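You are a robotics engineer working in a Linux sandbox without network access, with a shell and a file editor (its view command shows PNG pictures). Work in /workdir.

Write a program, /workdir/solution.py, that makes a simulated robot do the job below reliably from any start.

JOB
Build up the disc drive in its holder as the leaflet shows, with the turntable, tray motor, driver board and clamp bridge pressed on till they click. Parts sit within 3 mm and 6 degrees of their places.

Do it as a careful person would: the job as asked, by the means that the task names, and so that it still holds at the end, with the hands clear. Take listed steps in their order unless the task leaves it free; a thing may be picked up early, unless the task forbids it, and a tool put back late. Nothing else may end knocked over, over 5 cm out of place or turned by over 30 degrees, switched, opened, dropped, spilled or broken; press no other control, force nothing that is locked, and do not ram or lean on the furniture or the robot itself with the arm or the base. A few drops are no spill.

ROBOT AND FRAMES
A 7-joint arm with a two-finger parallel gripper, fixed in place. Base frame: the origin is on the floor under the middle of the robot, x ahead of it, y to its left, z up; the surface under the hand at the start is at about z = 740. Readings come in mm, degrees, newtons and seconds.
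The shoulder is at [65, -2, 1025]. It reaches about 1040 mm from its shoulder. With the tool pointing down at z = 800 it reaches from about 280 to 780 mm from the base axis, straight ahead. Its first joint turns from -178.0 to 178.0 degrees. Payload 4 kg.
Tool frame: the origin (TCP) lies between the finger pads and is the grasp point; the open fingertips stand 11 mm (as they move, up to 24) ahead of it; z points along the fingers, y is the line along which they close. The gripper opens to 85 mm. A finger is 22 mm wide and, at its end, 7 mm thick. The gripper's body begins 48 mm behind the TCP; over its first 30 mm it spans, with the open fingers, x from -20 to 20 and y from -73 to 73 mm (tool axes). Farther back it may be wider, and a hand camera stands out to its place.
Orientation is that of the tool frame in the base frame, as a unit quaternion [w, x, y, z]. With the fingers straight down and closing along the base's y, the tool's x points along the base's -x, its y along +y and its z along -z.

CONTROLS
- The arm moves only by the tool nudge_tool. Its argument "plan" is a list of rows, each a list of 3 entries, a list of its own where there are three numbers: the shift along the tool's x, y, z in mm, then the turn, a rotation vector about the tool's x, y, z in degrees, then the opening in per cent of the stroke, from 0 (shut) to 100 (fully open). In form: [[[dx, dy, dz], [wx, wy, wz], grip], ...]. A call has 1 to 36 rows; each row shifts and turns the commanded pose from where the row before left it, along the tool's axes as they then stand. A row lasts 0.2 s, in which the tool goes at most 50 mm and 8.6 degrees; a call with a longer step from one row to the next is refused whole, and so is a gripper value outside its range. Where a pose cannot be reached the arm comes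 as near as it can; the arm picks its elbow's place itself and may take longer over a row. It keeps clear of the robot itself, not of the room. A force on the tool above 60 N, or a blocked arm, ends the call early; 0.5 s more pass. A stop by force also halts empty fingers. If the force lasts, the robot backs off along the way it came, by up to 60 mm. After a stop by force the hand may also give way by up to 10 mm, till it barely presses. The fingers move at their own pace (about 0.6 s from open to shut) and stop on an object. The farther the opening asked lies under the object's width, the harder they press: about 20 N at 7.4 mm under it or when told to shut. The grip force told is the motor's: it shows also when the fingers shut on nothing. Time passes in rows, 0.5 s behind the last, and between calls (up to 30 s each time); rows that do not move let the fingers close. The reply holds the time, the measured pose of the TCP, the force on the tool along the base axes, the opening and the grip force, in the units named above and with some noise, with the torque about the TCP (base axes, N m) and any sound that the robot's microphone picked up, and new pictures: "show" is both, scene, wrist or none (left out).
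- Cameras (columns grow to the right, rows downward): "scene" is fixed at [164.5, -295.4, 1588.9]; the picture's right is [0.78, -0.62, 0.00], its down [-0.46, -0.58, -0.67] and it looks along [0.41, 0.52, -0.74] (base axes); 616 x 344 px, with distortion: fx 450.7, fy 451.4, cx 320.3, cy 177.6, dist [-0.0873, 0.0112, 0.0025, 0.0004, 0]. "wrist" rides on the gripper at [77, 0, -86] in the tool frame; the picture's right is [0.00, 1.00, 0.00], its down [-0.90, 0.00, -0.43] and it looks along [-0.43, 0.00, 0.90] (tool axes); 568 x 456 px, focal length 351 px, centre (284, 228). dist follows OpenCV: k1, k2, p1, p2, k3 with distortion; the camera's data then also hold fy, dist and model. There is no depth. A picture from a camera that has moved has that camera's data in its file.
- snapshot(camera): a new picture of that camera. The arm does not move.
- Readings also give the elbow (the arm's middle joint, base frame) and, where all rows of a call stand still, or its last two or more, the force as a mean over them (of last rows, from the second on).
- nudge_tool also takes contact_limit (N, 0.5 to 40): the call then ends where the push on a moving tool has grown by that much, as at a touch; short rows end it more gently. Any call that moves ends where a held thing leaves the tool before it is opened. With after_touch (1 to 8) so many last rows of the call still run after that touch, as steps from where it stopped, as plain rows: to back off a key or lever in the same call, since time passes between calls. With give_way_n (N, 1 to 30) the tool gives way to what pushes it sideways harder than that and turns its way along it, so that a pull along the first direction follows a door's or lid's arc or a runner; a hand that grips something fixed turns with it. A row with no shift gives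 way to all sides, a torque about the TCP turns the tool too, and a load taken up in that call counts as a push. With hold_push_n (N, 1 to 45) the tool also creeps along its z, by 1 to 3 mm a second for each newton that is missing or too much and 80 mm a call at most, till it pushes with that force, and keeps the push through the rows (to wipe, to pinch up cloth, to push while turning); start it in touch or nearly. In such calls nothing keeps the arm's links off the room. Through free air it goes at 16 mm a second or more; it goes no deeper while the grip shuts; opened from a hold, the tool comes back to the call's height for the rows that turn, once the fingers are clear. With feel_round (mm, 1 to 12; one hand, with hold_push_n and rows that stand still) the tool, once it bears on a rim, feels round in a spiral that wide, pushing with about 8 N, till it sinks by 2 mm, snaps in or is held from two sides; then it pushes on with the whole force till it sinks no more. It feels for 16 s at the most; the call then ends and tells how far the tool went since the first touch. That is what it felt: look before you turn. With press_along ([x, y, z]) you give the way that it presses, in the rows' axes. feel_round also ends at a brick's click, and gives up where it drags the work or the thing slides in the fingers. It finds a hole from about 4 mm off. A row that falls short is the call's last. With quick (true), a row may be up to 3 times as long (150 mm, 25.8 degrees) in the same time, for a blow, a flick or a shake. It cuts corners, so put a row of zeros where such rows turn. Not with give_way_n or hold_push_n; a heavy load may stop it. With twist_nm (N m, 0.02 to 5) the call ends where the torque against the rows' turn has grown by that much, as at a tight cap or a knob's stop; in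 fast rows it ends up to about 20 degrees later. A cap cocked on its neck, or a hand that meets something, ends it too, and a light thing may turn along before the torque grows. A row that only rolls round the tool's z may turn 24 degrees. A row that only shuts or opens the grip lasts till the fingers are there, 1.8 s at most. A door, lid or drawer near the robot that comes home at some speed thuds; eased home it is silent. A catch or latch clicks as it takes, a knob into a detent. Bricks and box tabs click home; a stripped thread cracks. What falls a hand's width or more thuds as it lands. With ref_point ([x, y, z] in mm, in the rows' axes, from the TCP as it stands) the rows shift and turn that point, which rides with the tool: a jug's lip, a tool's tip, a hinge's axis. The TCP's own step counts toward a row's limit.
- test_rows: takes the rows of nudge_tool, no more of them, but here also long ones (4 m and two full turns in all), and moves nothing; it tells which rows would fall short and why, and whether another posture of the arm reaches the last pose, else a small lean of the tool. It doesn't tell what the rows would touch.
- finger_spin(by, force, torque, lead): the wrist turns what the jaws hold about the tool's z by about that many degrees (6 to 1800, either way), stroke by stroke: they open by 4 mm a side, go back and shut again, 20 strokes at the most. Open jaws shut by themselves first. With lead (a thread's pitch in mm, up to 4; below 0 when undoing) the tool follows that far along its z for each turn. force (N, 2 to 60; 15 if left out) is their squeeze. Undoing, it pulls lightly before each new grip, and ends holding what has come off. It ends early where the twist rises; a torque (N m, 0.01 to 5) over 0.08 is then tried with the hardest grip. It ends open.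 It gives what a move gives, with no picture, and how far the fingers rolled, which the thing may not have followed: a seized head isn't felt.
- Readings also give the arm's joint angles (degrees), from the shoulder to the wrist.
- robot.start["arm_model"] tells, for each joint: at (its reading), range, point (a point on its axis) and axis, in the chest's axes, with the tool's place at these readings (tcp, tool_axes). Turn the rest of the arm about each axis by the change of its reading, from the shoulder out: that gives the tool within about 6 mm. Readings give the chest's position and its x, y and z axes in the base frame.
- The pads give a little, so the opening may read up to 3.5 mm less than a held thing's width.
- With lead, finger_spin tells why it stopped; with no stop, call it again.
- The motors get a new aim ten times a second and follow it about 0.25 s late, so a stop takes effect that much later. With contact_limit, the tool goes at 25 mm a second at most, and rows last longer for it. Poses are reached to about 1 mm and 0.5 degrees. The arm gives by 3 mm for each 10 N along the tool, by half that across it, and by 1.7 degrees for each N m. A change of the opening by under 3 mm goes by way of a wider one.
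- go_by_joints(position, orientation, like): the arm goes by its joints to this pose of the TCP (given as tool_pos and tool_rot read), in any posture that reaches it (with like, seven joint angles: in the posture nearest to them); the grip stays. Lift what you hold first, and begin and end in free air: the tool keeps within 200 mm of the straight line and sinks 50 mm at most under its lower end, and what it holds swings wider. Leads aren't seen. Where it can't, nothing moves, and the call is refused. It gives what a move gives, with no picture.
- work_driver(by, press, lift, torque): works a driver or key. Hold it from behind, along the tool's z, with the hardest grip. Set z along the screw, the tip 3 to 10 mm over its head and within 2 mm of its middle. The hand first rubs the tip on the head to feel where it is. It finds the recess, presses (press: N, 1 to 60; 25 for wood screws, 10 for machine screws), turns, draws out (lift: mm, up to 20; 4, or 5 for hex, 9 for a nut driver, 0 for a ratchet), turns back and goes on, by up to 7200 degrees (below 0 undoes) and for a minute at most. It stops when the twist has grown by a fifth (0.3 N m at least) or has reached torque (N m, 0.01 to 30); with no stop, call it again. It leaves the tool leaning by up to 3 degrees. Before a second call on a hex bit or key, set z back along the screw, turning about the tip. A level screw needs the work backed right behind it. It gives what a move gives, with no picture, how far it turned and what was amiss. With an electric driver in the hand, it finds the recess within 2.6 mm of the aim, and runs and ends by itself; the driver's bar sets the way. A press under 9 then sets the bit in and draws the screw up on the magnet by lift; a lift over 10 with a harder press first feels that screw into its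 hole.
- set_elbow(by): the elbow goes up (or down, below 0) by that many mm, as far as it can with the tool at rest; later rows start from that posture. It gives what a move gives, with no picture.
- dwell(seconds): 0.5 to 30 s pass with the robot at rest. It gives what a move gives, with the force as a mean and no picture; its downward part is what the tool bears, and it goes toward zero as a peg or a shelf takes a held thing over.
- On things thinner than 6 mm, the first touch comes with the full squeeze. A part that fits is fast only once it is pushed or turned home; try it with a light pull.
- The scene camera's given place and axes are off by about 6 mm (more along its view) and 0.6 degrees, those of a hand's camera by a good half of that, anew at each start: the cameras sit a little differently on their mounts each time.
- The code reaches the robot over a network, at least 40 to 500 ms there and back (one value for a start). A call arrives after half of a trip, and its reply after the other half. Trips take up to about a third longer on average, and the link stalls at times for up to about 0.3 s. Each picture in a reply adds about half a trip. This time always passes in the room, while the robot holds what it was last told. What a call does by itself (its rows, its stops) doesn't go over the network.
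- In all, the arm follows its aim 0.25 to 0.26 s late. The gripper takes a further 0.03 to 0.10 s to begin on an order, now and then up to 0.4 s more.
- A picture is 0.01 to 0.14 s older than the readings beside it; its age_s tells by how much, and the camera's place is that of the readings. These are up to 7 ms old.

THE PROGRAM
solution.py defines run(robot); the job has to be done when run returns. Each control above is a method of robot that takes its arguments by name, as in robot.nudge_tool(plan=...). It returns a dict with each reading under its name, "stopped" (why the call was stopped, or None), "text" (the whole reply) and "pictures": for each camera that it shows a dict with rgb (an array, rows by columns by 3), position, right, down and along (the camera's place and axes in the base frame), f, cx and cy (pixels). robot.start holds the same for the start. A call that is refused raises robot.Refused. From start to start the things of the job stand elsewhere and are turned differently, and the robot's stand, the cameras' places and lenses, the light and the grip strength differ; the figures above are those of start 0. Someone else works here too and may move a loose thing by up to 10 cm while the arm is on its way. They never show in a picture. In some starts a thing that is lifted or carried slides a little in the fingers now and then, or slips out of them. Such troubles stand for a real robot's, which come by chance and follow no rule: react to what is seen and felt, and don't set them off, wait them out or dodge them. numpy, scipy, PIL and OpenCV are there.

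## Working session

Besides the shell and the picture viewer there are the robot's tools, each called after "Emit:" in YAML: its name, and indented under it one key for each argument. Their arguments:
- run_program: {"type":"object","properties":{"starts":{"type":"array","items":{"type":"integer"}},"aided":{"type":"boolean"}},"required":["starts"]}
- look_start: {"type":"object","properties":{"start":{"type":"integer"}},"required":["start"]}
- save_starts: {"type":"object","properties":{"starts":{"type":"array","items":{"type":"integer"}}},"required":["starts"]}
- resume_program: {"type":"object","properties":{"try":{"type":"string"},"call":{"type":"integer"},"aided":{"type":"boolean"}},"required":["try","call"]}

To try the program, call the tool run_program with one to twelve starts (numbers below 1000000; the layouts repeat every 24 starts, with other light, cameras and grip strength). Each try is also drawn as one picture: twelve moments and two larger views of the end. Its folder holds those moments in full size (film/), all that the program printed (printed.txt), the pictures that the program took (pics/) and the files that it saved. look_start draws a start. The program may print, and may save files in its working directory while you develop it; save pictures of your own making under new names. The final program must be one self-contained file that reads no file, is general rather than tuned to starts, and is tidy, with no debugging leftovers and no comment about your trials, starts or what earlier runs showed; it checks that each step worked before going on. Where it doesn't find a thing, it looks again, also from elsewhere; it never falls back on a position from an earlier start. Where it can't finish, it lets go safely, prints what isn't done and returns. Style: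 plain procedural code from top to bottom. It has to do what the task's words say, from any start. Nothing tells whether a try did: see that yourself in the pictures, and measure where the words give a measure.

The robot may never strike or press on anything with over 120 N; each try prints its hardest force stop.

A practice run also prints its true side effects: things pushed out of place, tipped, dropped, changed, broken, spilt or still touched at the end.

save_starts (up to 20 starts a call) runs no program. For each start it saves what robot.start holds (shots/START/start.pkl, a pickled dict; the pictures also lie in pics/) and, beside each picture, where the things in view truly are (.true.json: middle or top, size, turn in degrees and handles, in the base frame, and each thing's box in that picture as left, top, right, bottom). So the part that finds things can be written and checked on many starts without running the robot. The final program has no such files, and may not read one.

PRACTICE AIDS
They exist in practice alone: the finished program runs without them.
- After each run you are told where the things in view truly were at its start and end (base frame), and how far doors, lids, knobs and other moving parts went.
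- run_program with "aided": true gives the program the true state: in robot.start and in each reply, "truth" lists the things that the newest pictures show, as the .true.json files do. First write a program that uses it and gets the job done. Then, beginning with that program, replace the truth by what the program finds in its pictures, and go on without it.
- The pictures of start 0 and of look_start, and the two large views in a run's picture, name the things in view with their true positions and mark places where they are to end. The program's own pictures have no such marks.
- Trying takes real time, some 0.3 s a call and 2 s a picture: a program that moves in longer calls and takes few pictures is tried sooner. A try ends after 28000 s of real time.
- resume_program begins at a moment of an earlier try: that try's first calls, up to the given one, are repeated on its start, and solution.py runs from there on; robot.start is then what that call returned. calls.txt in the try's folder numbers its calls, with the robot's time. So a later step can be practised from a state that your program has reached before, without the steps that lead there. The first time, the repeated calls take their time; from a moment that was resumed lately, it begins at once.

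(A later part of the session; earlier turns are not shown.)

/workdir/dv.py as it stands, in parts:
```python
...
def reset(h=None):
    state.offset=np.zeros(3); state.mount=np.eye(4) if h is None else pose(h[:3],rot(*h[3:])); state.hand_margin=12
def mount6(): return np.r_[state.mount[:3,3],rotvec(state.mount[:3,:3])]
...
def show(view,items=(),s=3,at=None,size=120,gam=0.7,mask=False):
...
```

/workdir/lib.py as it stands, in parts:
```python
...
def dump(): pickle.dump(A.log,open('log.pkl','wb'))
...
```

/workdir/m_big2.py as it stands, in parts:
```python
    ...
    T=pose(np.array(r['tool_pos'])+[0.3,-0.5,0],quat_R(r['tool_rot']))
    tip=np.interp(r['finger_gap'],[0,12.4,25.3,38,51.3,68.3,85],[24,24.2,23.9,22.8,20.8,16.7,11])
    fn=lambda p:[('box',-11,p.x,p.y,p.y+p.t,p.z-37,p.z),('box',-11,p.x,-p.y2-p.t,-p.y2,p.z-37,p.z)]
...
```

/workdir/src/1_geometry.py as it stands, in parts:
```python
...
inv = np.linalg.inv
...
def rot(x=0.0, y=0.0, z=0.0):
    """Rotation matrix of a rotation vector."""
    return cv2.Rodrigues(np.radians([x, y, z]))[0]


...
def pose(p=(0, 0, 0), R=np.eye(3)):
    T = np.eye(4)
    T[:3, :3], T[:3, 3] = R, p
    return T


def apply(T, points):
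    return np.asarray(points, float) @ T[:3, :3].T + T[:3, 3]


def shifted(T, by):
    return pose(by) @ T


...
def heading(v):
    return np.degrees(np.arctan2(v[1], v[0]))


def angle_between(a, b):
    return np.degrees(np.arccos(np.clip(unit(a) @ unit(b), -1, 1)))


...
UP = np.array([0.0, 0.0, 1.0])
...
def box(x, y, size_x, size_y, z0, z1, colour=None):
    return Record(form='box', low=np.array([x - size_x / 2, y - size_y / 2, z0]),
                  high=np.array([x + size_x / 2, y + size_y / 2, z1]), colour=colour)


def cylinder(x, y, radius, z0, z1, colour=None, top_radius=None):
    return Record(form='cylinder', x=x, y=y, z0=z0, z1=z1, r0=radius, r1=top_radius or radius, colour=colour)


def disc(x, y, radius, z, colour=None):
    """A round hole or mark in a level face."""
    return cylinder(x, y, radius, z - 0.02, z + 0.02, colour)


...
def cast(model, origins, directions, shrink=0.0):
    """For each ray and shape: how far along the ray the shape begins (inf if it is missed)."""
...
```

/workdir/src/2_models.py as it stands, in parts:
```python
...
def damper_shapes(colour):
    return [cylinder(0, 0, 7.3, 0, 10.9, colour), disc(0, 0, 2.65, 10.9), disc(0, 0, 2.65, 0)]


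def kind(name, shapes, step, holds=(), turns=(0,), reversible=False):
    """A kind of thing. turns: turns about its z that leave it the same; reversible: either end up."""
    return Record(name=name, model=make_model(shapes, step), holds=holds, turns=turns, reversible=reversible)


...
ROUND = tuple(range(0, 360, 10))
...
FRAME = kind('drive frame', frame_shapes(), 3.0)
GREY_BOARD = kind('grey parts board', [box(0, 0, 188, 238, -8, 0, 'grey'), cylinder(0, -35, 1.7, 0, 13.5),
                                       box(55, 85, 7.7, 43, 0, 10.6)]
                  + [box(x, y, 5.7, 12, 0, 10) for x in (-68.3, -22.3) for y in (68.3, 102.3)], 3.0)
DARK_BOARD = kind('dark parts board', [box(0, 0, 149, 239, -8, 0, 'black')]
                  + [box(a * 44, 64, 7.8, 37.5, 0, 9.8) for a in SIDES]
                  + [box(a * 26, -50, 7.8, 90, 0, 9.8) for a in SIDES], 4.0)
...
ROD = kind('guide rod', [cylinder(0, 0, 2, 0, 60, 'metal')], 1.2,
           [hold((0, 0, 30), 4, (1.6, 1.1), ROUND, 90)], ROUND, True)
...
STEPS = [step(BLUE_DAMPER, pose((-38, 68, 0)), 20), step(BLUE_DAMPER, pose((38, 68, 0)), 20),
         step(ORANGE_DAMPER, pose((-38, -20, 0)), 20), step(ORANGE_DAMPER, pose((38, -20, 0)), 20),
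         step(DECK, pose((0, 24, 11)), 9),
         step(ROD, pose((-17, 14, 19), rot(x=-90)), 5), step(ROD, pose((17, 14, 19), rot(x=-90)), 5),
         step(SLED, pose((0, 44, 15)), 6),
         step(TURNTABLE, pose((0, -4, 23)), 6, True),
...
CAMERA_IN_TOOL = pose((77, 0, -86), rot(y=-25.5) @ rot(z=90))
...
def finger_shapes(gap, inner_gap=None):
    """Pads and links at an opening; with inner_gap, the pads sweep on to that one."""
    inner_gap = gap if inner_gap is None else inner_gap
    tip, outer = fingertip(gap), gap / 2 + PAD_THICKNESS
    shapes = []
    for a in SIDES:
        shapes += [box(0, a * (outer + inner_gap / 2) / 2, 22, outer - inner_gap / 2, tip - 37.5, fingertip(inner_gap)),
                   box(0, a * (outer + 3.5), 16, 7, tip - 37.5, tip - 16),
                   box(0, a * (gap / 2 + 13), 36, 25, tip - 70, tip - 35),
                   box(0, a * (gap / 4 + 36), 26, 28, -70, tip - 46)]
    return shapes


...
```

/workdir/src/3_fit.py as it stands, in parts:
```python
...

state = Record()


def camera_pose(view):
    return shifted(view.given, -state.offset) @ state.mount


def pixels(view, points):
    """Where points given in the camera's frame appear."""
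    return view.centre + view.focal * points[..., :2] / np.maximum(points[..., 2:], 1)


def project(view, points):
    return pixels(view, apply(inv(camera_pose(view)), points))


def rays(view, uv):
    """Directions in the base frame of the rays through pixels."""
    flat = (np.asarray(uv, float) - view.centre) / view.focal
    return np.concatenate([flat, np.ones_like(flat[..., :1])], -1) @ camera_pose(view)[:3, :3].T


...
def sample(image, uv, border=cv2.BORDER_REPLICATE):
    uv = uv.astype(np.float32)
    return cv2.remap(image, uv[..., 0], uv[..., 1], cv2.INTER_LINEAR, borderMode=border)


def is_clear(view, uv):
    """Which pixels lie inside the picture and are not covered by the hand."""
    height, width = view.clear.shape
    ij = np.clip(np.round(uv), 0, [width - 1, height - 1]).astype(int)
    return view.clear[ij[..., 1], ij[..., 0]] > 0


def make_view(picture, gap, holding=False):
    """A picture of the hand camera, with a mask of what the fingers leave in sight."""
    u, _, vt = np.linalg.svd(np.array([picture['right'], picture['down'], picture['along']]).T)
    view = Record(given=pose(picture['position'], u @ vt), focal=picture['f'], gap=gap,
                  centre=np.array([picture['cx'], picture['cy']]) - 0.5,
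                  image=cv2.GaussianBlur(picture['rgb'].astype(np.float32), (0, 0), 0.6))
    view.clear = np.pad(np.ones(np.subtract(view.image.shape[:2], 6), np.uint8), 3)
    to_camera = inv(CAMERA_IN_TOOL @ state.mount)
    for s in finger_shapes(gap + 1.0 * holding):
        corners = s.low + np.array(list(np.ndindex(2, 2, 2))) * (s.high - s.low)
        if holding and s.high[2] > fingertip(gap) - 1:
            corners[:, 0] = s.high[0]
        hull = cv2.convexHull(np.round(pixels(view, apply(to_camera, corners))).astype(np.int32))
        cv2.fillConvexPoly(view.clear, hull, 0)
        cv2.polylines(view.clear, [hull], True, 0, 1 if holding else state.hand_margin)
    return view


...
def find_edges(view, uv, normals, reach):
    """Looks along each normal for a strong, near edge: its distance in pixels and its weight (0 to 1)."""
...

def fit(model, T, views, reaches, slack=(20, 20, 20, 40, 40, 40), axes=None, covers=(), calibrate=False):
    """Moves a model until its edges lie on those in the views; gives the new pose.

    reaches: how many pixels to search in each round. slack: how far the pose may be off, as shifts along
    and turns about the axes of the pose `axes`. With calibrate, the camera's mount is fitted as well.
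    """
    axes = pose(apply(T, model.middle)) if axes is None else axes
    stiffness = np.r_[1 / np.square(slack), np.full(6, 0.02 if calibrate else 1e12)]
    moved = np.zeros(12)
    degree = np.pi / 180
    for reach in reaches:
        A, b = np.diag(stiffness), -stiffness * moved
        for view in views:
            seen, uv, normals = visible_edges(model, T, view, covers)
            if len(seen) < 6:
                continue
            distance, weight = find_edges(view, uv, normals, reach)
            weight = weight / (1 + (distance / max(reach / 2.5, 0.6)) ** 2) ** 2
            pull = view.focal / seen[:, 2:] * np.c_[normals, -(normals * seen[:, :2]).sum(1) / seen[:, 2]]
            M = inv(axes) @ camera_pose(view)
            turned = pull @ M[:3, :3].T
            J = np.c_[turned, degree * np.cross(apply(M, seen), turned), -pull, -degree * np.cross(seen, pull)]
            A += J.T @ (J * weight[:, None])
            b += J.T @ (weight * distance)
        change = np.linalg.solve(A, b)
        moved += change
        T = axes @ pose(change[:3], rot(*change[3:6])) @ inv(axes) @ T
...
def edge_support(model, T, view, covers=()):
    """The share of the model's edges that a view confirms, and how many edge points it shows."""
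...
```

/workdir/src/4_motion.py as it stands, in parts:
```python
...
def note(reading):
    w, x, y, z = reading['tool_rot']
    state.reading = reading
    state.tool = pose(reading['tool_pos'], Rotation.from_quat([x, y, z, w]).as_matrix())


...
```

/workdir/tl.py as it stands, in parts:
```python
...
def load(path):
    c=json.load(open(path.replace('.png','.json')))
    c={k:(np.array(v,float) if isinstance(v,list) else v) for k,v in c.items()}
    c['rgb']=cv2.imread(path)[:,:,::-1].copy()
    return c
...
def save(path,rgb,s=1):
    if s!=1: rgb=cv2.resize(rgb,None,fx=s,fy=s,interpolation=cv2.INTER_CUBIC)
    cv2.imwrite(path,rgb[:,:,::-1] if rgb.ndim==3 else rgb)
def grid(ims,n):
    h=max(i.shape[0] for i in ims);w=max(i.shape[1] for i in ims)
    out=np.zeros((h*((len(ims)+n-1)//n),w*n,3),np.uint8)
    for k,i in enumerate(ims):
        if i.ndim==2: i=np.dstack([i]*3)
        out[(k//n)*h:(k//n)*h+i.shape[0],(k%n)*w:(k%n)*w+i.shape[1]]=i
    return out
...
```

```bash
cd /workdir
cat >> dv.py <<'E'
SETS=[0,1,2,4,5,8,9,11,12,13,15,16,18]
def data(s): return pickle.load(open(glob.glob(f'/workdir/runs/01[01]_start{s}/log.pkl')[0],'rb'))
KINDS={s.kind.name:s.kind for s in STEPS}
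def frame_truth(TR): return np.array([t for t in TR if t['name']=='drive frame'][0]['centre'][:2]+[748.])
E
python3 - <<'E'
s=open('src/2_models.py').read()
s=s.replace("box(0, a * (outer + 3.5), 16, 7, tip - 37.5, tip - 16)","box(0, a * (outer + 3.5), 16, 7, tip - 37.5, tip - 10)")
open('src/2_models.py','w').write(s)
s=open('src/3_fit.py').read()
s=s.replace('''def make_view(picture''','''def edge_field(image):
    """For each pixel a complex number: how clear its edge is (0 to 1), at twice the angle of its normal."""
    slope = (cv2.Sobel(image, -1, 1, 0) + 1j * cv2.Sobel(image, -1, 0, 1)) / 8
    field = (slope ** 2).sum(2) / (image.mean(2) + 10)
    return field / (abs(field) + 0.5)


def make_view(picture''')
s=s.replace('''    return view


def visible_edges''','''    view.edges = np.pad(edge_field(view.image) * view.clear, MAX_SHIFT).astype(np.complex64)
    return view


def visible_edges''')
s=s.replace("state = Record()\n","state = Record()\nMAX_SHIFT = 40\n")
s=s.replace('''def fit(model, T, views, reaches,''','''def shift_scores(view, uv, normals, reach):
    """How well edge points meet the picture's edges when all are shifted together by up to `reach` pixels."""
    windows = np.lib.stride_tricks.sliding_window_view(view.edges, (2 * reach + 1,) * 2)
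    u, v = np.round(uv).astype(int).T + MAX_SHIFT - reach
    wanted = ((normals[:, 0] - 1j * normals[:, 1]) ** 2).astype(np.complex64)
    return np.tensordot(wanted, windows[v, u], 1).real


def fit(model, T, views, reaches,''')
s=s.replace('''            distance, weight = find_edges(view, uv, normals, reach)
            weight = weight / (1 + (distance / max(reach / 2.5, 0.6)) ** 2) ** 2
''','''            if reach > 8:
                scores = shift_scores(view, uv, normals, reach)
                distance = normals @ (np.unravel_index(scores.argmax(), scores.shape)[::-1] - np.array(reach))
                weight = np.full(len(uv), 0.1)
            else:
                distance, weight = find_edges(view, uv, normals, reach)
                weight = weight / (1 + (distance / max(reach / 2.5, 0.6)) ** 2) ** 2
''')
open('src/3_fit.py','w').write(s)
E
cat > t1.py <<'E'
from dv import *
cal={}
for s in SETS:
    L,TR=data(s); reset(); c=frame_truth(TR)
    offs=[]
    for r in L[1:19]:
        note(r); offs.append(r['cam']['position']-apply(state.tool,CAMERA_IN_TOOL[:3,3]))
    state.offset=np.mean(offs,0)
    V=[make_view(r['cam'],r['finger_gap']) for r in L[:19]]
    t=time.time()
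    T=fit(FRAME.model,pose(c+[3,-3,0],rot(z=-89)),V[13:19],(24,16,10,4,3,3,2,2,1.5,1.5),calibrate=True,slack=(20,20,20,0.02,0.02,20))
    print(s,state.offset,mount6(),T[:3,3]-c,'%.2f'%heading(T[:3,0]),np.round([edge_support(FRAME.model,T,v)[0] for v in V[13:19]],2),round(time.time()-t,1))
    cal[s]=(state.offset,state.mount,T)
pickle.dump(cal,open('v/cal.pkl','wb'))
E
python3 t1.py
```

```text
0 [ 0.35 -0.5  -0.05] [ 1.53 -4.11 -0.86 -0.72 -2.07  7.85] [-0.1   0.63 -0.05] -97.70 [0.44 0.39 0.37 0.32 0.39 0.32] 1.5
1 [ 0.28  0.76 -0.01] [ 1.13 -2.09 -0.97  0.34 -0.   -0.15] [ 0.02  0.37 -0.96] -89.70 [0.68 0.62 0.63 0.72 0.66 0.62] 1.3
2 [-0.72  0.21 -0.04] [ 3.54 -2.18 -0.24  0.83  0.13 -0.92] [-0.25  0.25  0.18] -88.73 [0.55 0.49 0.44 0.52 0.64 0.6 ] 1.5
4 [ 0.37  0.76 -0.1 ] [ 3.57 -1.24  1.54 -0.33 -1.06  2.51] [ 0.52  0.95 -2.6 ] -92.04 [0.43 0.35 0.35 0.23 0.4  0.32] 1.3
5 [ 0.57  0.72 -0.07] [ 3.05  1.3   9.61  0.85 -2.96  8.01] [ 0.13  1.62 -8.18] -97.82 [0.39 0.34 0.34 0.36 0.45 0.35] 1.5
8 [-0.43  0.6  -0.05] [ 2.83 -2.64  0.43  0.8  -1.31  2.58] [ 0.6   0.69 -0.45] -92.19 [0.48 0.38 0.33 0.42 0.47 0.38] 1.5
9 [ 0.69 -0.33 -0.06] [ 0.02  4.22  1.68  0.44 -0.    0.23] [-0.01  0.52 -0.79] -90.42 [0.77 0.8  0.81 0.82 0.77 0.83] 1.4
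11 [-0.21 -0.83 -0.1 ] [ 0.17  1.23  1.74 -0.18  0.21 -0.3 ] [ 0.02  0.17 -0.72] -89.62 [0.64 0.84 0.87 0.89 0.81 0.84] 1.4
12 [-0.78 -0.15 -0.01] [-4.08  2.71 -1.43 -0.01 -0.12  0.09] [-0.08  0.48  0.03] -89.95 [0.66 0.81 0.73 0.64 0.84 0.83] 1.4
13 [ 0.02 -0.61 -0.01] [-0.57  1.56 -0.62  0.18  0.16 -0.23] [ 0.28  0.02 -0.25] -89.78 [0.79 0.8  0.83 0.58 0.79 0.79] 1.5
15 [ 0.63  0.36 -0.08] [ 5.28  3.92  9.17  0.78 -3.75  9.24] [ 0.03  1.44 -7.51] -99.41 [0.4  0.38 0.42 0.37 0.43 0.41] 1.4
16 [-0.78 -0.64 -0.08] [ 1.47 -5.17  1.1  -0.14 -0.27  0.25] [ 0.17  0.08 -0.67] -90.10 [0.87 0.85 0.86 0.87 0.89 0.88] 1.5
18 [ 0.56  0.09 -0.14] [ 0.37 -1.16 -3.83 -0.31 -0.32  0.61] [-0.01  0.46  0.76] -90.51 [0.81 0.71 0.79 0.81 0.82 0.79] 1.6
```

```bash
cd /workdir; sed -i 's/np.full(6, 0.02 if calibrate else 1e12)\]/[0.05] * 3 + [100] * 3 if calibrate else [1e12] * 6]/' src/3_fit.py
cat > t1.py <<'E'
from dv import *
cal={}
for s in SETS:
    L,TR=data(s); reset(); c=frame_truth(TR)
    offs=[]
    for r in L[1:19]:
        note(r); offs.append(r['cam']['position']-apply(state.tool,CAMERA_IN_TOOL[:3,3]))
    state.offset=np.mean(offs,0)
    V=[make_view(r['cam'],r['finger_gap']) for r in L[:19]]
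    t=time.time()
    T=pose(c+[3,-3,0],rot(z=-89))
    U=[v for v in V[1:19] if is_clear(v,project(v,apply(T,FRAME.model.points))).mean()>0.5]
    T=fit(FRAME.model,T,U,(24,16,10,4,3,3,2,2,1.5,1.5),calibrate=True,slack=(20,20,20,0.02,0.02,20))
    print(s,len(U),mount6(),T[:3,3]-c,'%.2f'%heading(T[:3,0]),np.round([edge_support(FRAME.model,T,v)[0] for v in U],2),round(time.time()-t,1))
    cal[s]=(state.offset,state.mount,T)
pickle.dump(cal,open('v/cal.pkl','wb'))
E
python3 t1.py
```

```text
0 10 [ 2.48 -3.55 -2.48 -0.29 -0.25 -0.26] [ 0.42  1.16 -0.76] -89.44 [0.55 0.57 0.58 0.45 0.42 0.5  0.41 0.44 0.44 0.45] 2.6
1 10 [ 0.06 -3.62 -2.09 -0.07  0.25  0.06] [-0.03  0.33 -0.72] -90.00 [0.73 0.65 0.67 0.71 0.72 0.73 0.73 0.77 0.78 0.75] 2.6
2 9 [ 2.32 -4.28 -1.74  0.12  0.35 -0.01] [-0.28  0.63 -0.54] -89.90 [0.8  0.75 0.82 0.83 0.81 0.8  0.85 0.82 0.56] 2.4
4 9 [ 2.91 -1.35  1.57 -0.24 -0.18 -0.3 ] [ 0.43  0.99 -3.55] -89.17 [0.46 0.49 0.52 0.41 0.35 0.36 0.29 0.36 0.3 ] 2.3
5 10 [ 1.77 -2.51  4.56 -0.34 -0.52 -0.06] [ 0.83  0.65 -1.56] -89.58 [0.54 0.5  0.53 0.38 0.42 0.29 0.41 0.36 0.46 0.41] 2.4
8 9 [ 0.49 -5.89 -2.54 -0.    0.13 -0.18] [ 0.3   0.48 -1.39] -89.85 [0.81 0.81 0.8  0.8  0.69 0.6  0.7  0.83 0.71] 2.3
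9 11 [-0.17  3.83  1.65  0.34  0.17 -0.23] [-0.    0.54 -0.84] -89.93 [0.73 0.8  0.77 0.73 0.74 0.75 0.81 0.79 0.83 0.78 0.82] 2.7
11 11 [-0.13  1.04  1.76 -0.23  0.2   0.03] [ 0.04  0.17 -0.72] -89.97 [0.84 0.69 0.84 0.75 0.81 0.66 0.84 0.87 0.89 0.79 0.83] 2.7
12 9 [-4.25  3.12 -1.19  0.12 -0.07  0.06] [-0.08  0.51  0.03] -89.93 [0.74 0.78 0.7  0.7  0.79 0.77 0.6  0.84 0.81] 2.2
13 10 [-0.25  1.72 -0.73  0.22  0.02 -0.02] [ 0.31  0.   -0.16] -90.01 [0.75 0.76 0.81 0.77 0.79 0.81 0.83 0.57 0.78 0.8 ] 2.4
15 9 [ 5.4   0.25  1.63 -0.33 -1.06 -0.01] [-0.36  0.33 -0.33] -89.90 [0.75 0.7  0.37 0.4  0.39 0.47 0.44 0.42 0.42] 2.1
16 9 [ 1.74 -5.3   1.08 -0.17 -0.31  0.11] [ 0.18  0.06 -0.68] -89.97 [0.83 0.75 0.8  0.87 0.85 0.86 0.87 0.88 0.87] 2.1
18 9 [-0.09 -1.14 -3.55 -0.3  -0.1   0.13] [-0.05  0.5   0.32] -90.04 [0.79 0.74 0.82 0.8  0.75 0.81 0.83 0.82 0.76] 2.1
```

```bash
cd /workdir; python3 - <<'E'
s=open('src/3_fit.py').read()
s=s.replace('''    u, v = np.round(uv).astype(int).T + MAX_SHIFT - reach
''','''    u, v = np.clip(np.round(uv).astype(int) + MAX_SHIFT - reach, 0, np.subtract(windows.shape[1::-1], 1)).T
''')
s=s.replace('''def fit(model, T, views, reaches,''','''def common_shift(view, uv, normals, reach):
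    """The shift and zoom that bring edge points best onto the picture's edges, as distances along the normals."""
    spread, some = uv - uv.mean(0), slice(None, None, 1 + len(uv) // 400)
    zooms = np.linspace(-0.05, 0.05, 11)
    scores = np.array([shift_scores(view, (uv + z * spread)[some], normals[some], reach) for z in zooms])
    k, v, u = np.unravel_index(scores.argmax(), scores.shape)
    return (normals * (zooms[k] * spread + [u - reach, v - reach])).sum(1)


def fit(model, T, views, reaches,''')
s=s.replace('''                scores = shift_scores(view, uv, normals, reach)
                distance = normals @ (np.unravel_index(scores.argmax(), scores.shape)[::-1] - np.array(reach))
                weight = np.full(len(uv), 0.1)
''','''                distance, weight = common_shift(view, uv, normals, reach), np.full(len(uv), 0.1)
''')
open('src/3_fit.py','w').write(s)
E
python3 t1.py
```

```text
0 10 [ 1.84 -2.77 -6.19 -0.26 -0.17 -0.08] [-0.45  0.13 -0.25] -90.01 [0.74 0.78 0.81 0.8  0.58 0.81 0.82 0.83 0.81 0.8 ] 2.7
1 10 [ 0.04 -3.57 -2.2  -0.06  0.26  0.05] [-0.03  0.31 -0.66] -90.01 [0.73 0.64 0.67 0.71 0.73 0.72 0.73 0.77 0.78 0.75] 2.7
2 9 [ 2.34 -4.27 -1.78  0.12  0.35 -0.01] [-0.28  0.62 -0.5 ] -89.90 [0.8  0.75 0.82 0.83 0.81 0.8  0.85 0.82 0.57] 2.5
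4 9 [ 1.26  0.35 -6.22  0.06  0.25 -0.3 ] [0.1  0.26 0.2 ] -89.98 [0.76 0.76 0.73 0.78 0.77 0.81 0.78 0.83 0.79] 2.4
5 10 [ 1.08 -0.13  8.54  0.07 -0.23 -0.03] [ 0.04  0.4  -0.12] -90.00 [0.74 0.8  0.81 0.77 0.79 0.82 0.83 0.85 0.85 0.84] 2.3
8 9 [ 0.31 -5.36 -3.67  0.08  0.16 -0.18] [ 0.24  0.34 -0.6 ] -89.94 [0.79 0.8  0.81 0.83 0.81 0.66 0.86 0.84 0.84] 2.4
9 11 [-0.16  3.86  1.65  0.34  0.16 -0.23] [-0.    0.55 -0.82] -89.93 [0.73 0.8  0.77 0.73 0.74 0.74 0.8  0.79 0.83 0.78 0.81] 2.9
11 11 [-0.12  1.04  1.77 -0.23  0.2   0.03] [ 0.04  0.18 -0.72] -89.97 [0.84 0.69 0.84 0.75 0.81 0.66 0.84 0.87 0.89 0.79 0.83] 2.8
12 9 [-4.21  3.03 -1.17  0.11 -0.08  0.06] [-0.08  0.54 -0.02] -89.94 [0.74 0.78 0.7  0.72 0.79 0.8  0.57 0.84 0.81] 2.1
13 10 [-0.27  1.73 -0.78  0.22  0.03 -0.02] [ 0.32 -0.01 -0.14] -90.02 [0.75 0.76 0.81 0.77 0.79 0.81 0.83 0.57 0.78 0.81] 2.5
15 9 [ 0.05  1.64  9.02 -0.04  0.27 -0.14] [-0.1   0.21 -0.3 ] -89.94 [0.84 0.87 0.85 0.84 0.84 0.87 0.86 0.88 0.83] 2.0
16 9 [ 1.74 -5.3   1.08 -0.17 -0.31  0.11] [ 0.18  0.06 -0.68] -89.97 [0.83 0.75 0.8  0.87 0.85 0.86 0.87 0.88 0.87] 2.2
18 9 [-0.06 -1.17 -3.67 -0.31 -0.1   0.13] [-0.05  0.48  0.4 ] -90.04 [0.79 0.74 0.82 0.8  0.74 0.81 0.83 0.82 0.79] 2.4
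```

```bash
cd /workdir; cat >> dv.py <<'E'
def setup(s):
    L,TR=data(s); reset(); state.offset,state.mount,F=pickle.load(open('/workdir/v/cal.pkl','rb'))[s]; state.hand_margin=4
    return L,TR,F
def V_(r): return make_view(r['cam'],r['finger_gap'])
def label(im,t):
    im=np.ascontiguousarray(im); cv2.putText(im,t,(2,12),0,0.42,(255,255,0),1); return im
E
cat > t2.py <<'E'
from dv import *
ims=[]
for s in SETS:
    L,TR,F=setup(s)
    for i in range(19,len(L),2):
        t=L[i]['tag']
        if (t['tilt']>3 and 'deck' not in t['name']) or (s in(15,18) and 'rod' in t['name']):
            for j in (0,1): ims.append(label(show(V_(L[i+j]),s=1.6,at=np.array(t['centre']),size=110,gam=0.8),'%d %s t%d'%(s,t['name'][:8],t['tilt'])))
print(len(ims));save('v/a.png',grid(ims,10))
E
python3 t2.py
```

```text
48
```

View /workdir/v/a.png

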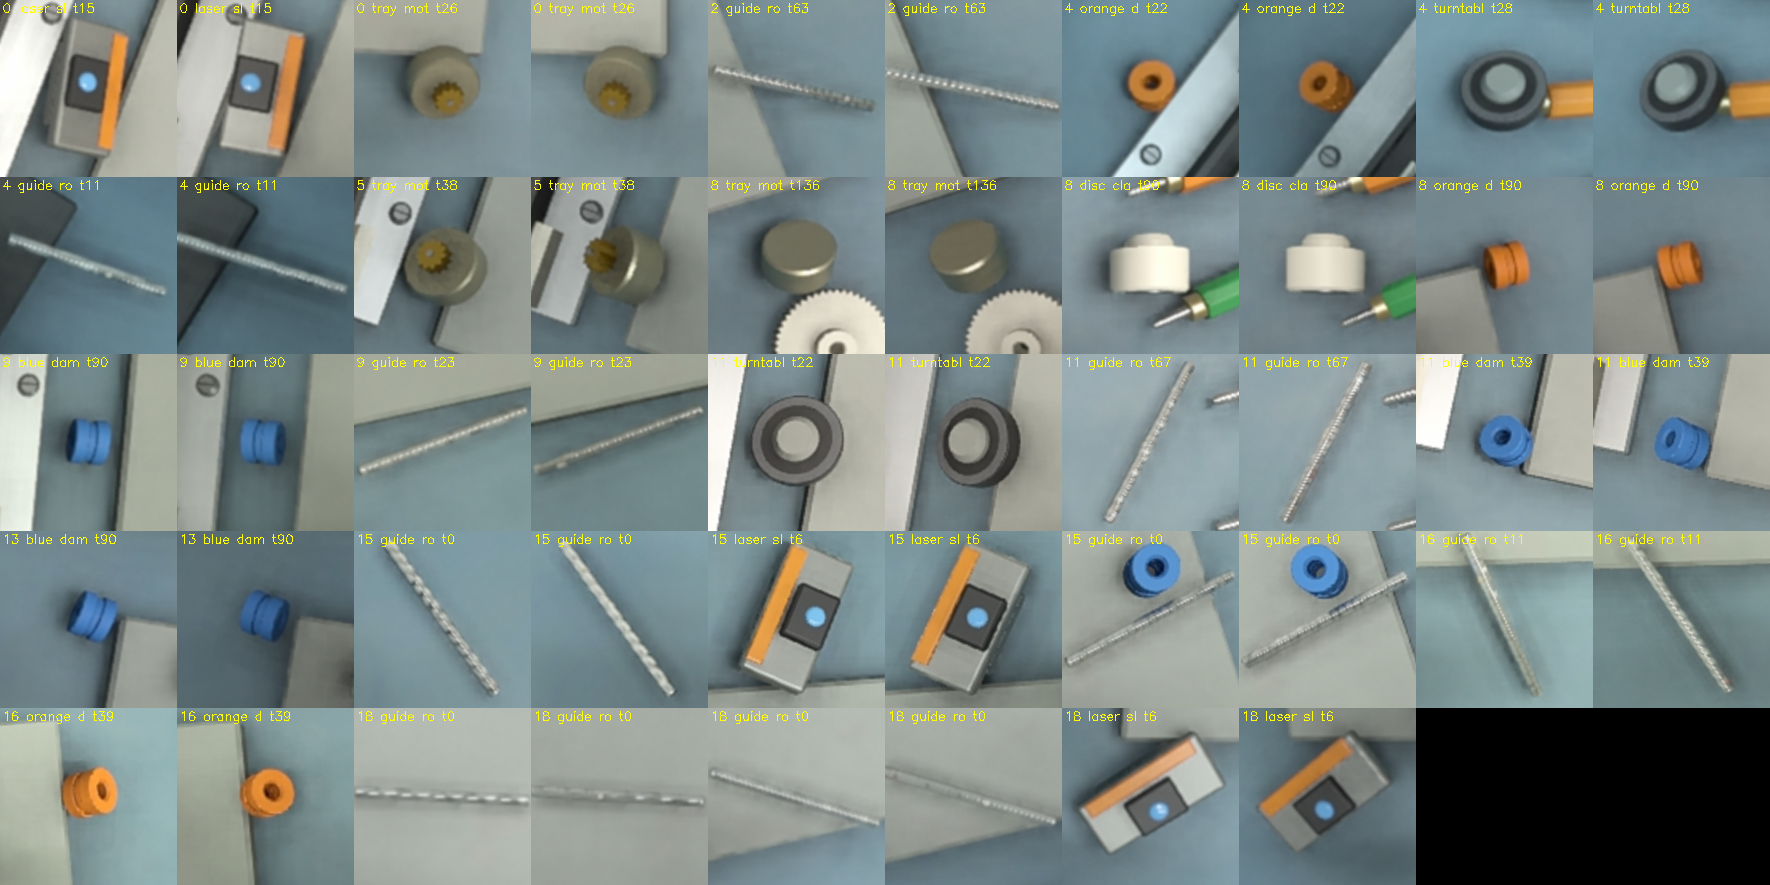

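```bash
cd /workdir; python3 - <<'E'
s=open('src/2_models.py').read()
s=s.replace("return [cylinder(0, 0, 7.3, 0, 10.9, colour), disc(0, 0, 2.65, 10.9), disc(0, 0, 2.65, 0)]",
"return [cylinder(0, 0, 7.3, 0, 4.5, colour), cylinder(0, 0, 7.3, 6.4, 10.9, colour),\n            disc(0, 0, 2.65, 10.9), disc(0, 0, 2.65, 0)]")
open('src/2_models.py','w').write(s)
s=open('src/3_fit.py').read()
s+='''def best_shift(model, T, views, radius, covers=()):
    """Shifts a pose by up to `radius` to where the views' edges agree most with it; gives that score and pose."""
    shifts = np.stack(np.meshgrid(*[np.linspace(-radius, radius, n) for n in (15, 15, 9)]), -1).reshape(-1, 3)
    middle = apply(T, model.middle)
    total, count = np.zeros(len(shifts)), 20
    for view in views:
        _, uv, normals = visible_edges(model, T, view, covers)
        offsets = np.round(project(view, middle + shifts) - project(view, middle)).astype(int)
        reach = min(abs(offsets).max(), MAX_SHIFT)
        u, v = np.clip(offsets, -reach, reach).T + reach
        some = slice(None, None, 1 + len(uv) // 150)
        total += shift_scores(view, uv[some], normals[some], reach)[v, u]
        count += len(uv[some])
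    return total.max() / count, shifted(T, shifts[total.argmax()])


def surface_pixels(model, T, view, covers=()):
    """Pixels spread over the model's picture, and the shape that each of them shows."""
    corners = project(view, apply(T, model.corners))
    uv = np.stack(np.meshgrid(*np.linspace(corners.min(0), corners.max(0), 32).T), -1).reshape(-1, 2)
    uv = uv[is_clear(view, uv)]
    eye, directions = camera_pose(view)[:3, 3], rays(view, uv)
    depth = cast(model, apply(inv(T), eye), directions @ T[:3, :3])
    limit = np.full(len(uv), np.inf)
    for thing in covers:
        other = cast(thing.kind.model, apply(inv(thing.T), eye), directions @ thing.T[:3, :3], 0.4)
        limit = np.minimum(limit, other.min(1))
    shown = depth.min(1) < limit
    return uv[shown], depth.argmin(1)[shown]


'''
open('src/3_fit.py','w').write(s)
E
cat > t2.py <<'E'
from dv import *
def tilts(rings): return [rot(*(t*np.array([np.cos(a),np.sin(a),0]))) for t,n in rings for a in np.arange(n)*2*np.pi/n]
RES={};ims=[]
for s in SETS:
    L,TR,F=setup(s);t0=time.time();out=[]
    for i in range(19,len(L),2):
        t=L[i]['tag'];K=KINDS[t['name']];V=[V_(L[i]),V_(L[i+1])]
        if K is ROD: Rs=[rot(z=t['yaw'])@rot(x=90+d) for d in(0,-11,11)]
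        elif K.turns is ROUND: Rs=tilts([(0,1)] if t['tilt']<3 else [(t['tilt'],16)])
        else: Rs=[R@rot(z=t['yaw']) for R in tilts([(0,1)] if t['tilt']<3 else [(t['tilt'],12)])]
        H=sorted([best_shift(K.model,pose(t['centre']-R@K.model.middle,R),V,3) for R in Rs],key=lambda h:-h[0])
        T=fit(K.model,H[0][1],V,(3,3,2,2,1.5))
        sup=np.mean([edge_support(K.model,T,v)[0] for v in V])
        out.append((i,K.name,T,sup,apply(T,K.model.middle)-t['centre'],angle_between(T[:3,2],UP),t['tilt']))
    RES[s]=out
pickle.dump(RES,open('v/seed.pkl','wb'))
for n in KINDS:
    R=[(s,)+o for s in RES for o in RES[s] if o[1]==n]
    E=np.array([r[5] for r in R]);print(n,'sup',np.percentile([r[4] for r in R],[0,20,50]),'err',np.median(E,0),'max',abs(E-np.median(E,0)).max(0),'dtilt',np.percentile([abs(r[6]-r[7]) for r in R],[50,100]))
E
python3 t2.py
```

```text
blue damper sup [0.59 0.67 0.71] err [-0.01  0.08  0.31] max [0.85 1.05 2.01] dtilt [0.71 1.94]
orange damper sup [0.62 0.69 0.73] err [0.06 0.14 0.56] max [2.14 1.2  2.02] dtilt [0.59 2.  ]
motor deck sup [0.77 0.81 0.83] err [ 0.28 -0.12 -0.1 ] max [0.76 0.67 1.09] dtilt [0.26 0.59]
guide rod sup [0.25 0.48 0.57] err [-0.02  0.18 -0.62] max [2.73 2.39 4.26] dtilt [88.84 94.25]
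laser sled sup [0.6  0.65 0.69] err [ 0.16  0.39 -0.18] max [0.62 0.64 1.64] dtilt [1.93 7.01]
turntable sup [0.75 0.78 0.8 ] err [-0.06 -0.05  0.34] max [0.88 0.73 1.26] dtilt [1.42 3.  ]
large gear sup [0.73 0.76 0.77] err [ 0.07  0.03 -0.3 ] max [0.76 0.68 1.25] dtilt [0.77 1.36]
tray motor sup [0.56 0.59 0.6 ] err [-0.04  0.13 -0.3 ] max [0.92 0.72 2.53] dtilt [1.77 3.99]
double gear sup [0.64 0.7  0.72] err [-0.07  0.27  0.31] max [0.39 0.97 1.72] dtilt [0.71 2.44]
driver board sup [0.63 0.72 0.73] err [-0.12  0.26  0.4 ] max [0.8  0.94 1.23] dtilt [1.4  2.45]
clamp bridge sup [0.67 0.76 0.82] err [0.18 0.36 0.26] max [0.56 0.83 0.91] dtilt [0.4  1.07]
disc clamper sup [0.66 0.72 0.74] err [-0.    0.07  0.61] max [0.52 1.17 1.41] dtilt [0.5  3.06]
```

```bash
cd /workdir; cat > t3.py <<'E'
from dv import *
import collections
RES=pickle.load(open('v/seed.pkl','rb'))
S=collections.defaultdict(list)
def table_col(v):
    p=np.log(v.image[v.clear>0][::7]+2); m=(p[:,2]-p[:,0]>0.13)&(p[:,2]-p[:,0]<0.7)&(p[:,1]>3.9)
    return np.median(p[m],0),m.mean()
def feat(p,ref):
    q=np.log(p+2)-ref; return np.c_[q[:,0]-q[:,2], q[:,1]-(q[:,0]+q[:,2])/2, q.mean(1)]
for s in SETS:
    L,TR,F=setup(s)
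    tc=np.array([table_col(V_(r))[0] for r in L[1:]]); ref=np.median(tc[:12],0)
    print(s,np.exp(ref).round(),'spread',(tc-ref).mean(1).min().round(2),(tc-ref).mean(1).max().round(2),feat(np.exp(tc)-2,ref)[:,:2].std(0))
    def add(key,p,r): 
        if len(p)>5: S[key].append(feat(p,r)[np.random.choice(len(p),60)])
    for i,n,T,*_ in RES[s]:
        for j in(0,1):
            v=V_(L[i+j]); r=ref+(tc[i+j-1]-ref).mean()
            uv,k=surface_pixels(KINDS[n].model,T,v); p=sample(v.image,uv[None])[0]
            cols=np.array([str(c) for c in KINDS[n].model.colours])[k]
            for c in set(cols): add((c,n),p[cols==c],r)
            q=np.log(v.image[v.clear>0][::7]+2); m=(q[:,2]-q[:,0]>0.1)&(q[:,2]-q[:,0]<0.7)&(q[:,1]>3.9); add(('table',''),np.exp(q[m])-2,r)
    b=[t for t in TR if t['name']=='parts board']
    for j in range(1,13):
        v=V_(L[j]); r=ref+(tc[j-1]-ref).mean()
        for K,T in [(FRAME,F)]+[(GREY_BOARD if t['size'][0]>170 else DARK_BOARD,pose(t['centre'][:2]+[748],rot(z=t['yaw']))) for t in b]:
            uv,k=surface_pixels(K.model,T,v)
            if len(uv)<50: continue
            p=sample(v.image,uv[None])[0];cols=np.array([str(c) for c in K.model.colours])[k]
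            for c in set(cols): add((c,K.name),p[cols==c],r)
for k in sorted(S):
    if k[0]=='None':continue
    X=np.vstack(S[k]);print('%-30s'%str(k),*[np.percentile(X[:,a],[5,20,50,80,95]) for a in range(3)])
E
python3 t3.py
```

```text
0 [102. 124. 130.] spread -0.24 0.15 [0.01 0.  ]
1 [ 85. 114. 128.] spread -0.23 0.13 [0.01 0.  ]
2 [ 83. 104. 111.] spread -0.26 0.23 [0.01 0.  ]
4 [ 81. 114. 127.] spread -0.25 0.19 [0.01 0.  ]
5 [ 86. 109. 117.] spread -0.23 0.18 [0.01 0.  ]
8 [ 84. 102. 110.] spread -0.22 0.25 [0.01 0.  ]
9 [ 85. 108. 110.] spread -0.16 0.28 [0.01 0.  ]
11 [109. 131. 138.] spread -0.28 0.12 [0.01 0.  ]
12 [ 82.  99. 103.] spread -0.21 0.2 [0.01 0.  ]
13 [ 88. 111. 119.] spread -0.24 0.21 [0.01 0.  ]
15 [105. 133. 141.] spread -0.29 0.14 [0.01 0.  ]
16 [117. 148. 151.] spread -0.21 0.14 [0.01 0.  ]
18 [ 95. 121. 131.] spread -0.27 0.18 [0.01 0.  ]
(np.str_('black'), 'dark parts board') [0.25 0.28 0.31 0.33 0.35] [-0.06 -0.05 -0.04 -0.03 -0.02] [-1.17 -0.76 -0.57 -0.16  0.55]
(np.str_('black'), 'drive frame') [0.24 0.29 0.32 0.36 0.42] [-0.08 -0.06 -0.05 -0.03  0.  ] [-2.29 -1.67 -0.88 -0.5  -0.15]
(np.str_('black'), 'driver board') [0.27 0.3  0.31 0.34 0.36] [-0.05 -0.03  0.01  0.2   0.5 ] [-1.43 -1.26 -1.11 -0.88 -0.12]
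(np.str_('black'), 'laser sled') [-0.01  0.27  0.31  0.33  0.39] [-0.07 -0.07 -0.06 -0.04 -0.02] [-1.24 -0.9  -0.65 -0.37 -0.24]
(np.str_('black'), 'motor deck') [0.2  0.27 0.3  0.32 0.35] [-0.07 -0.06 -0.05 -0.03 -0.01] [-1.73 -1.39 -0.96 -0.51  0.02]
(np.str_('black'), 'turntable') [0.12 0.26 0.3  0.33 0.34] [-0.07 -0.07 -0.05 -0.04 -0.02] [-1.05 -0.73 -0.41 -0.19 -0.06]
(np.str_('blue'), 'blue damper') [-1.07 -0.87 -0.77 -0.68 -0.45] [-0.05 -0.03 -0.01  0.01  0.05] [-1.03 -0.51 -0.13  0.03  0.13]
(np.str_('blue'), 'laser sled') [-0.54 -0.48 -0.36 -0.25 -0.11] [-0.05 -0.03 -0.    0.03  0.05] [-0.17  0.02  0.17  0.37  0.52]
(np.str_('green'), 'driver board') [0.28 0.3  0.32 0.35 0.39] [-0.02  0.07  0.31  0.42  0.61] [-1.28 -0.98 -0.69 -0.41 -0.17]
(np.str_('grey'), 'grey parts board') [0.32 0.32 0.33 0.33 0.35] [-0.03 -0.03 -0.03 -0.02 -0.01] [-0.06  0.13  0.23  0.33  0.39]
(np.str_('grey'), 'turntable') [0.32 0.33 0.33 0.34 0.35] [-0.05 -0.04 -0.03 -0.03 -0.02] [-0.    0.11  0.24  0.37  0.48]
(np.str_('metal'), 'clamp bridge') [0.26 0.27 0.28 0.28 0.29] [-0.06 -0.06 -0.05 -0.05 -0.04] [-0.1   0.21  0.38  0.6   0.73]
(np.str_('metal'), 'disc clamper') [0.27 0.29 0.3  0.32 0.35] [-0.07 -0.06 -0.06 -0.05 -0.04] [-0.02  0.13  0.33  0.58  0.74]
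(np.str_('metal'), 'guide rod') [0.07 0.19 0.3  0.33 0.35] [-0.06 -0.05 -0.03 -0.02 -0.01] [-0.32 -0.13  0.06  0.27  0.45]
(np.str_('metal'), 'laser sled') [0.09 0.28 0.32 0.33 0.45] [-0.06 -0.05 -0.04 -0.03 -0.01] [-0.7  -0.27  0.09  0.34  0.52]
(np.str_('metal'), 'motor deck') [0.26 0.27 0.28 0.29 0.3 ] [-0.07 -0.06 -0.05 -0.04 -0.04] [-0.01  0.18  0.44  0.79  0.99]
(np.str_('olive'), 'motor deck') [0.37 0.45 0.51 0.53 0.54] [-0.04 -0.01  0.01  0.03  0.04] [-0.47  0.02  0.35  0.66  0.98]
(np.str_('olive'), 'tray motor') [0.26 0.39 0.5  0.52 0.57] [-0.09 -0.01  0.01  0.03  0.05] [-0.58 -0.3   0.28  0.64  0.8 ]
(np.str_('orange'), 'laser sled') [0.73 0.92 1.23 1.5  1.77] [-0.09 -0.08 -0.02  0.05  0.17] [-0.28 -0.15 -0.01  0.21  0.41]
(np.str_('orange'), 'orange damper') [1.02 1.51 1.77 1.95 2.25] [-0.1  -0.01  0.08  0.13  0.2 ] [-1.04 -0.53 -0.13  0.04  0.13]
('table', '')                  [-0.04 -0.02  0.    0.03  0.07] [-0.02 -0.01 -0.    0.01  0.02] [-0.34 -0.13  0.    0.1   0.19]
(np.str_('white'), 'disc clamper') [0.27 0.35 0.39 0.41 0.42] [-0.08 -0.04 -0.03 -0.02 -0.01] [-0.24  0.33  0.57  0.68  0.76]
(np.str_('white'), 'drive frame') [0.32 0.36 0.39 0.4  0.42] [-0.05 -0.04 -0.04 -0.03 -0.01] [-0.44 -0.03  0.42  0.59  0.7 ]
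(np.str_('white'), 'driver board') [0.32 0.37 0.4  0.41 0.42] [-0.08 -0.04 -0.03 -0.01  0.04] [-0.07  0.25  0.59  0.67  0.72]
(np.str_('white'), 'large gear') [0.35 0.39 0.41 0.42 0.43] [-0.05 -0.04 -0.03 -0.03 -0.02] [0.22 0.44 0.59 0.72 0.83]
(np.str_('yellow'), 'double gear') [0.95 1.06 1.25 1.35 1.41] [0.12 0.15 0.23 0.27 0.29] [-0.06  0.11  0.28  0.41  0.48]
(np.str_('yellow'), 'tray motor') [0.5  0.67 1.13 1.48 1.67] [-0.01  0.05  0.19  0.3   0.38] [-0.9  -0.39  0.11  0.5   0.72]
```

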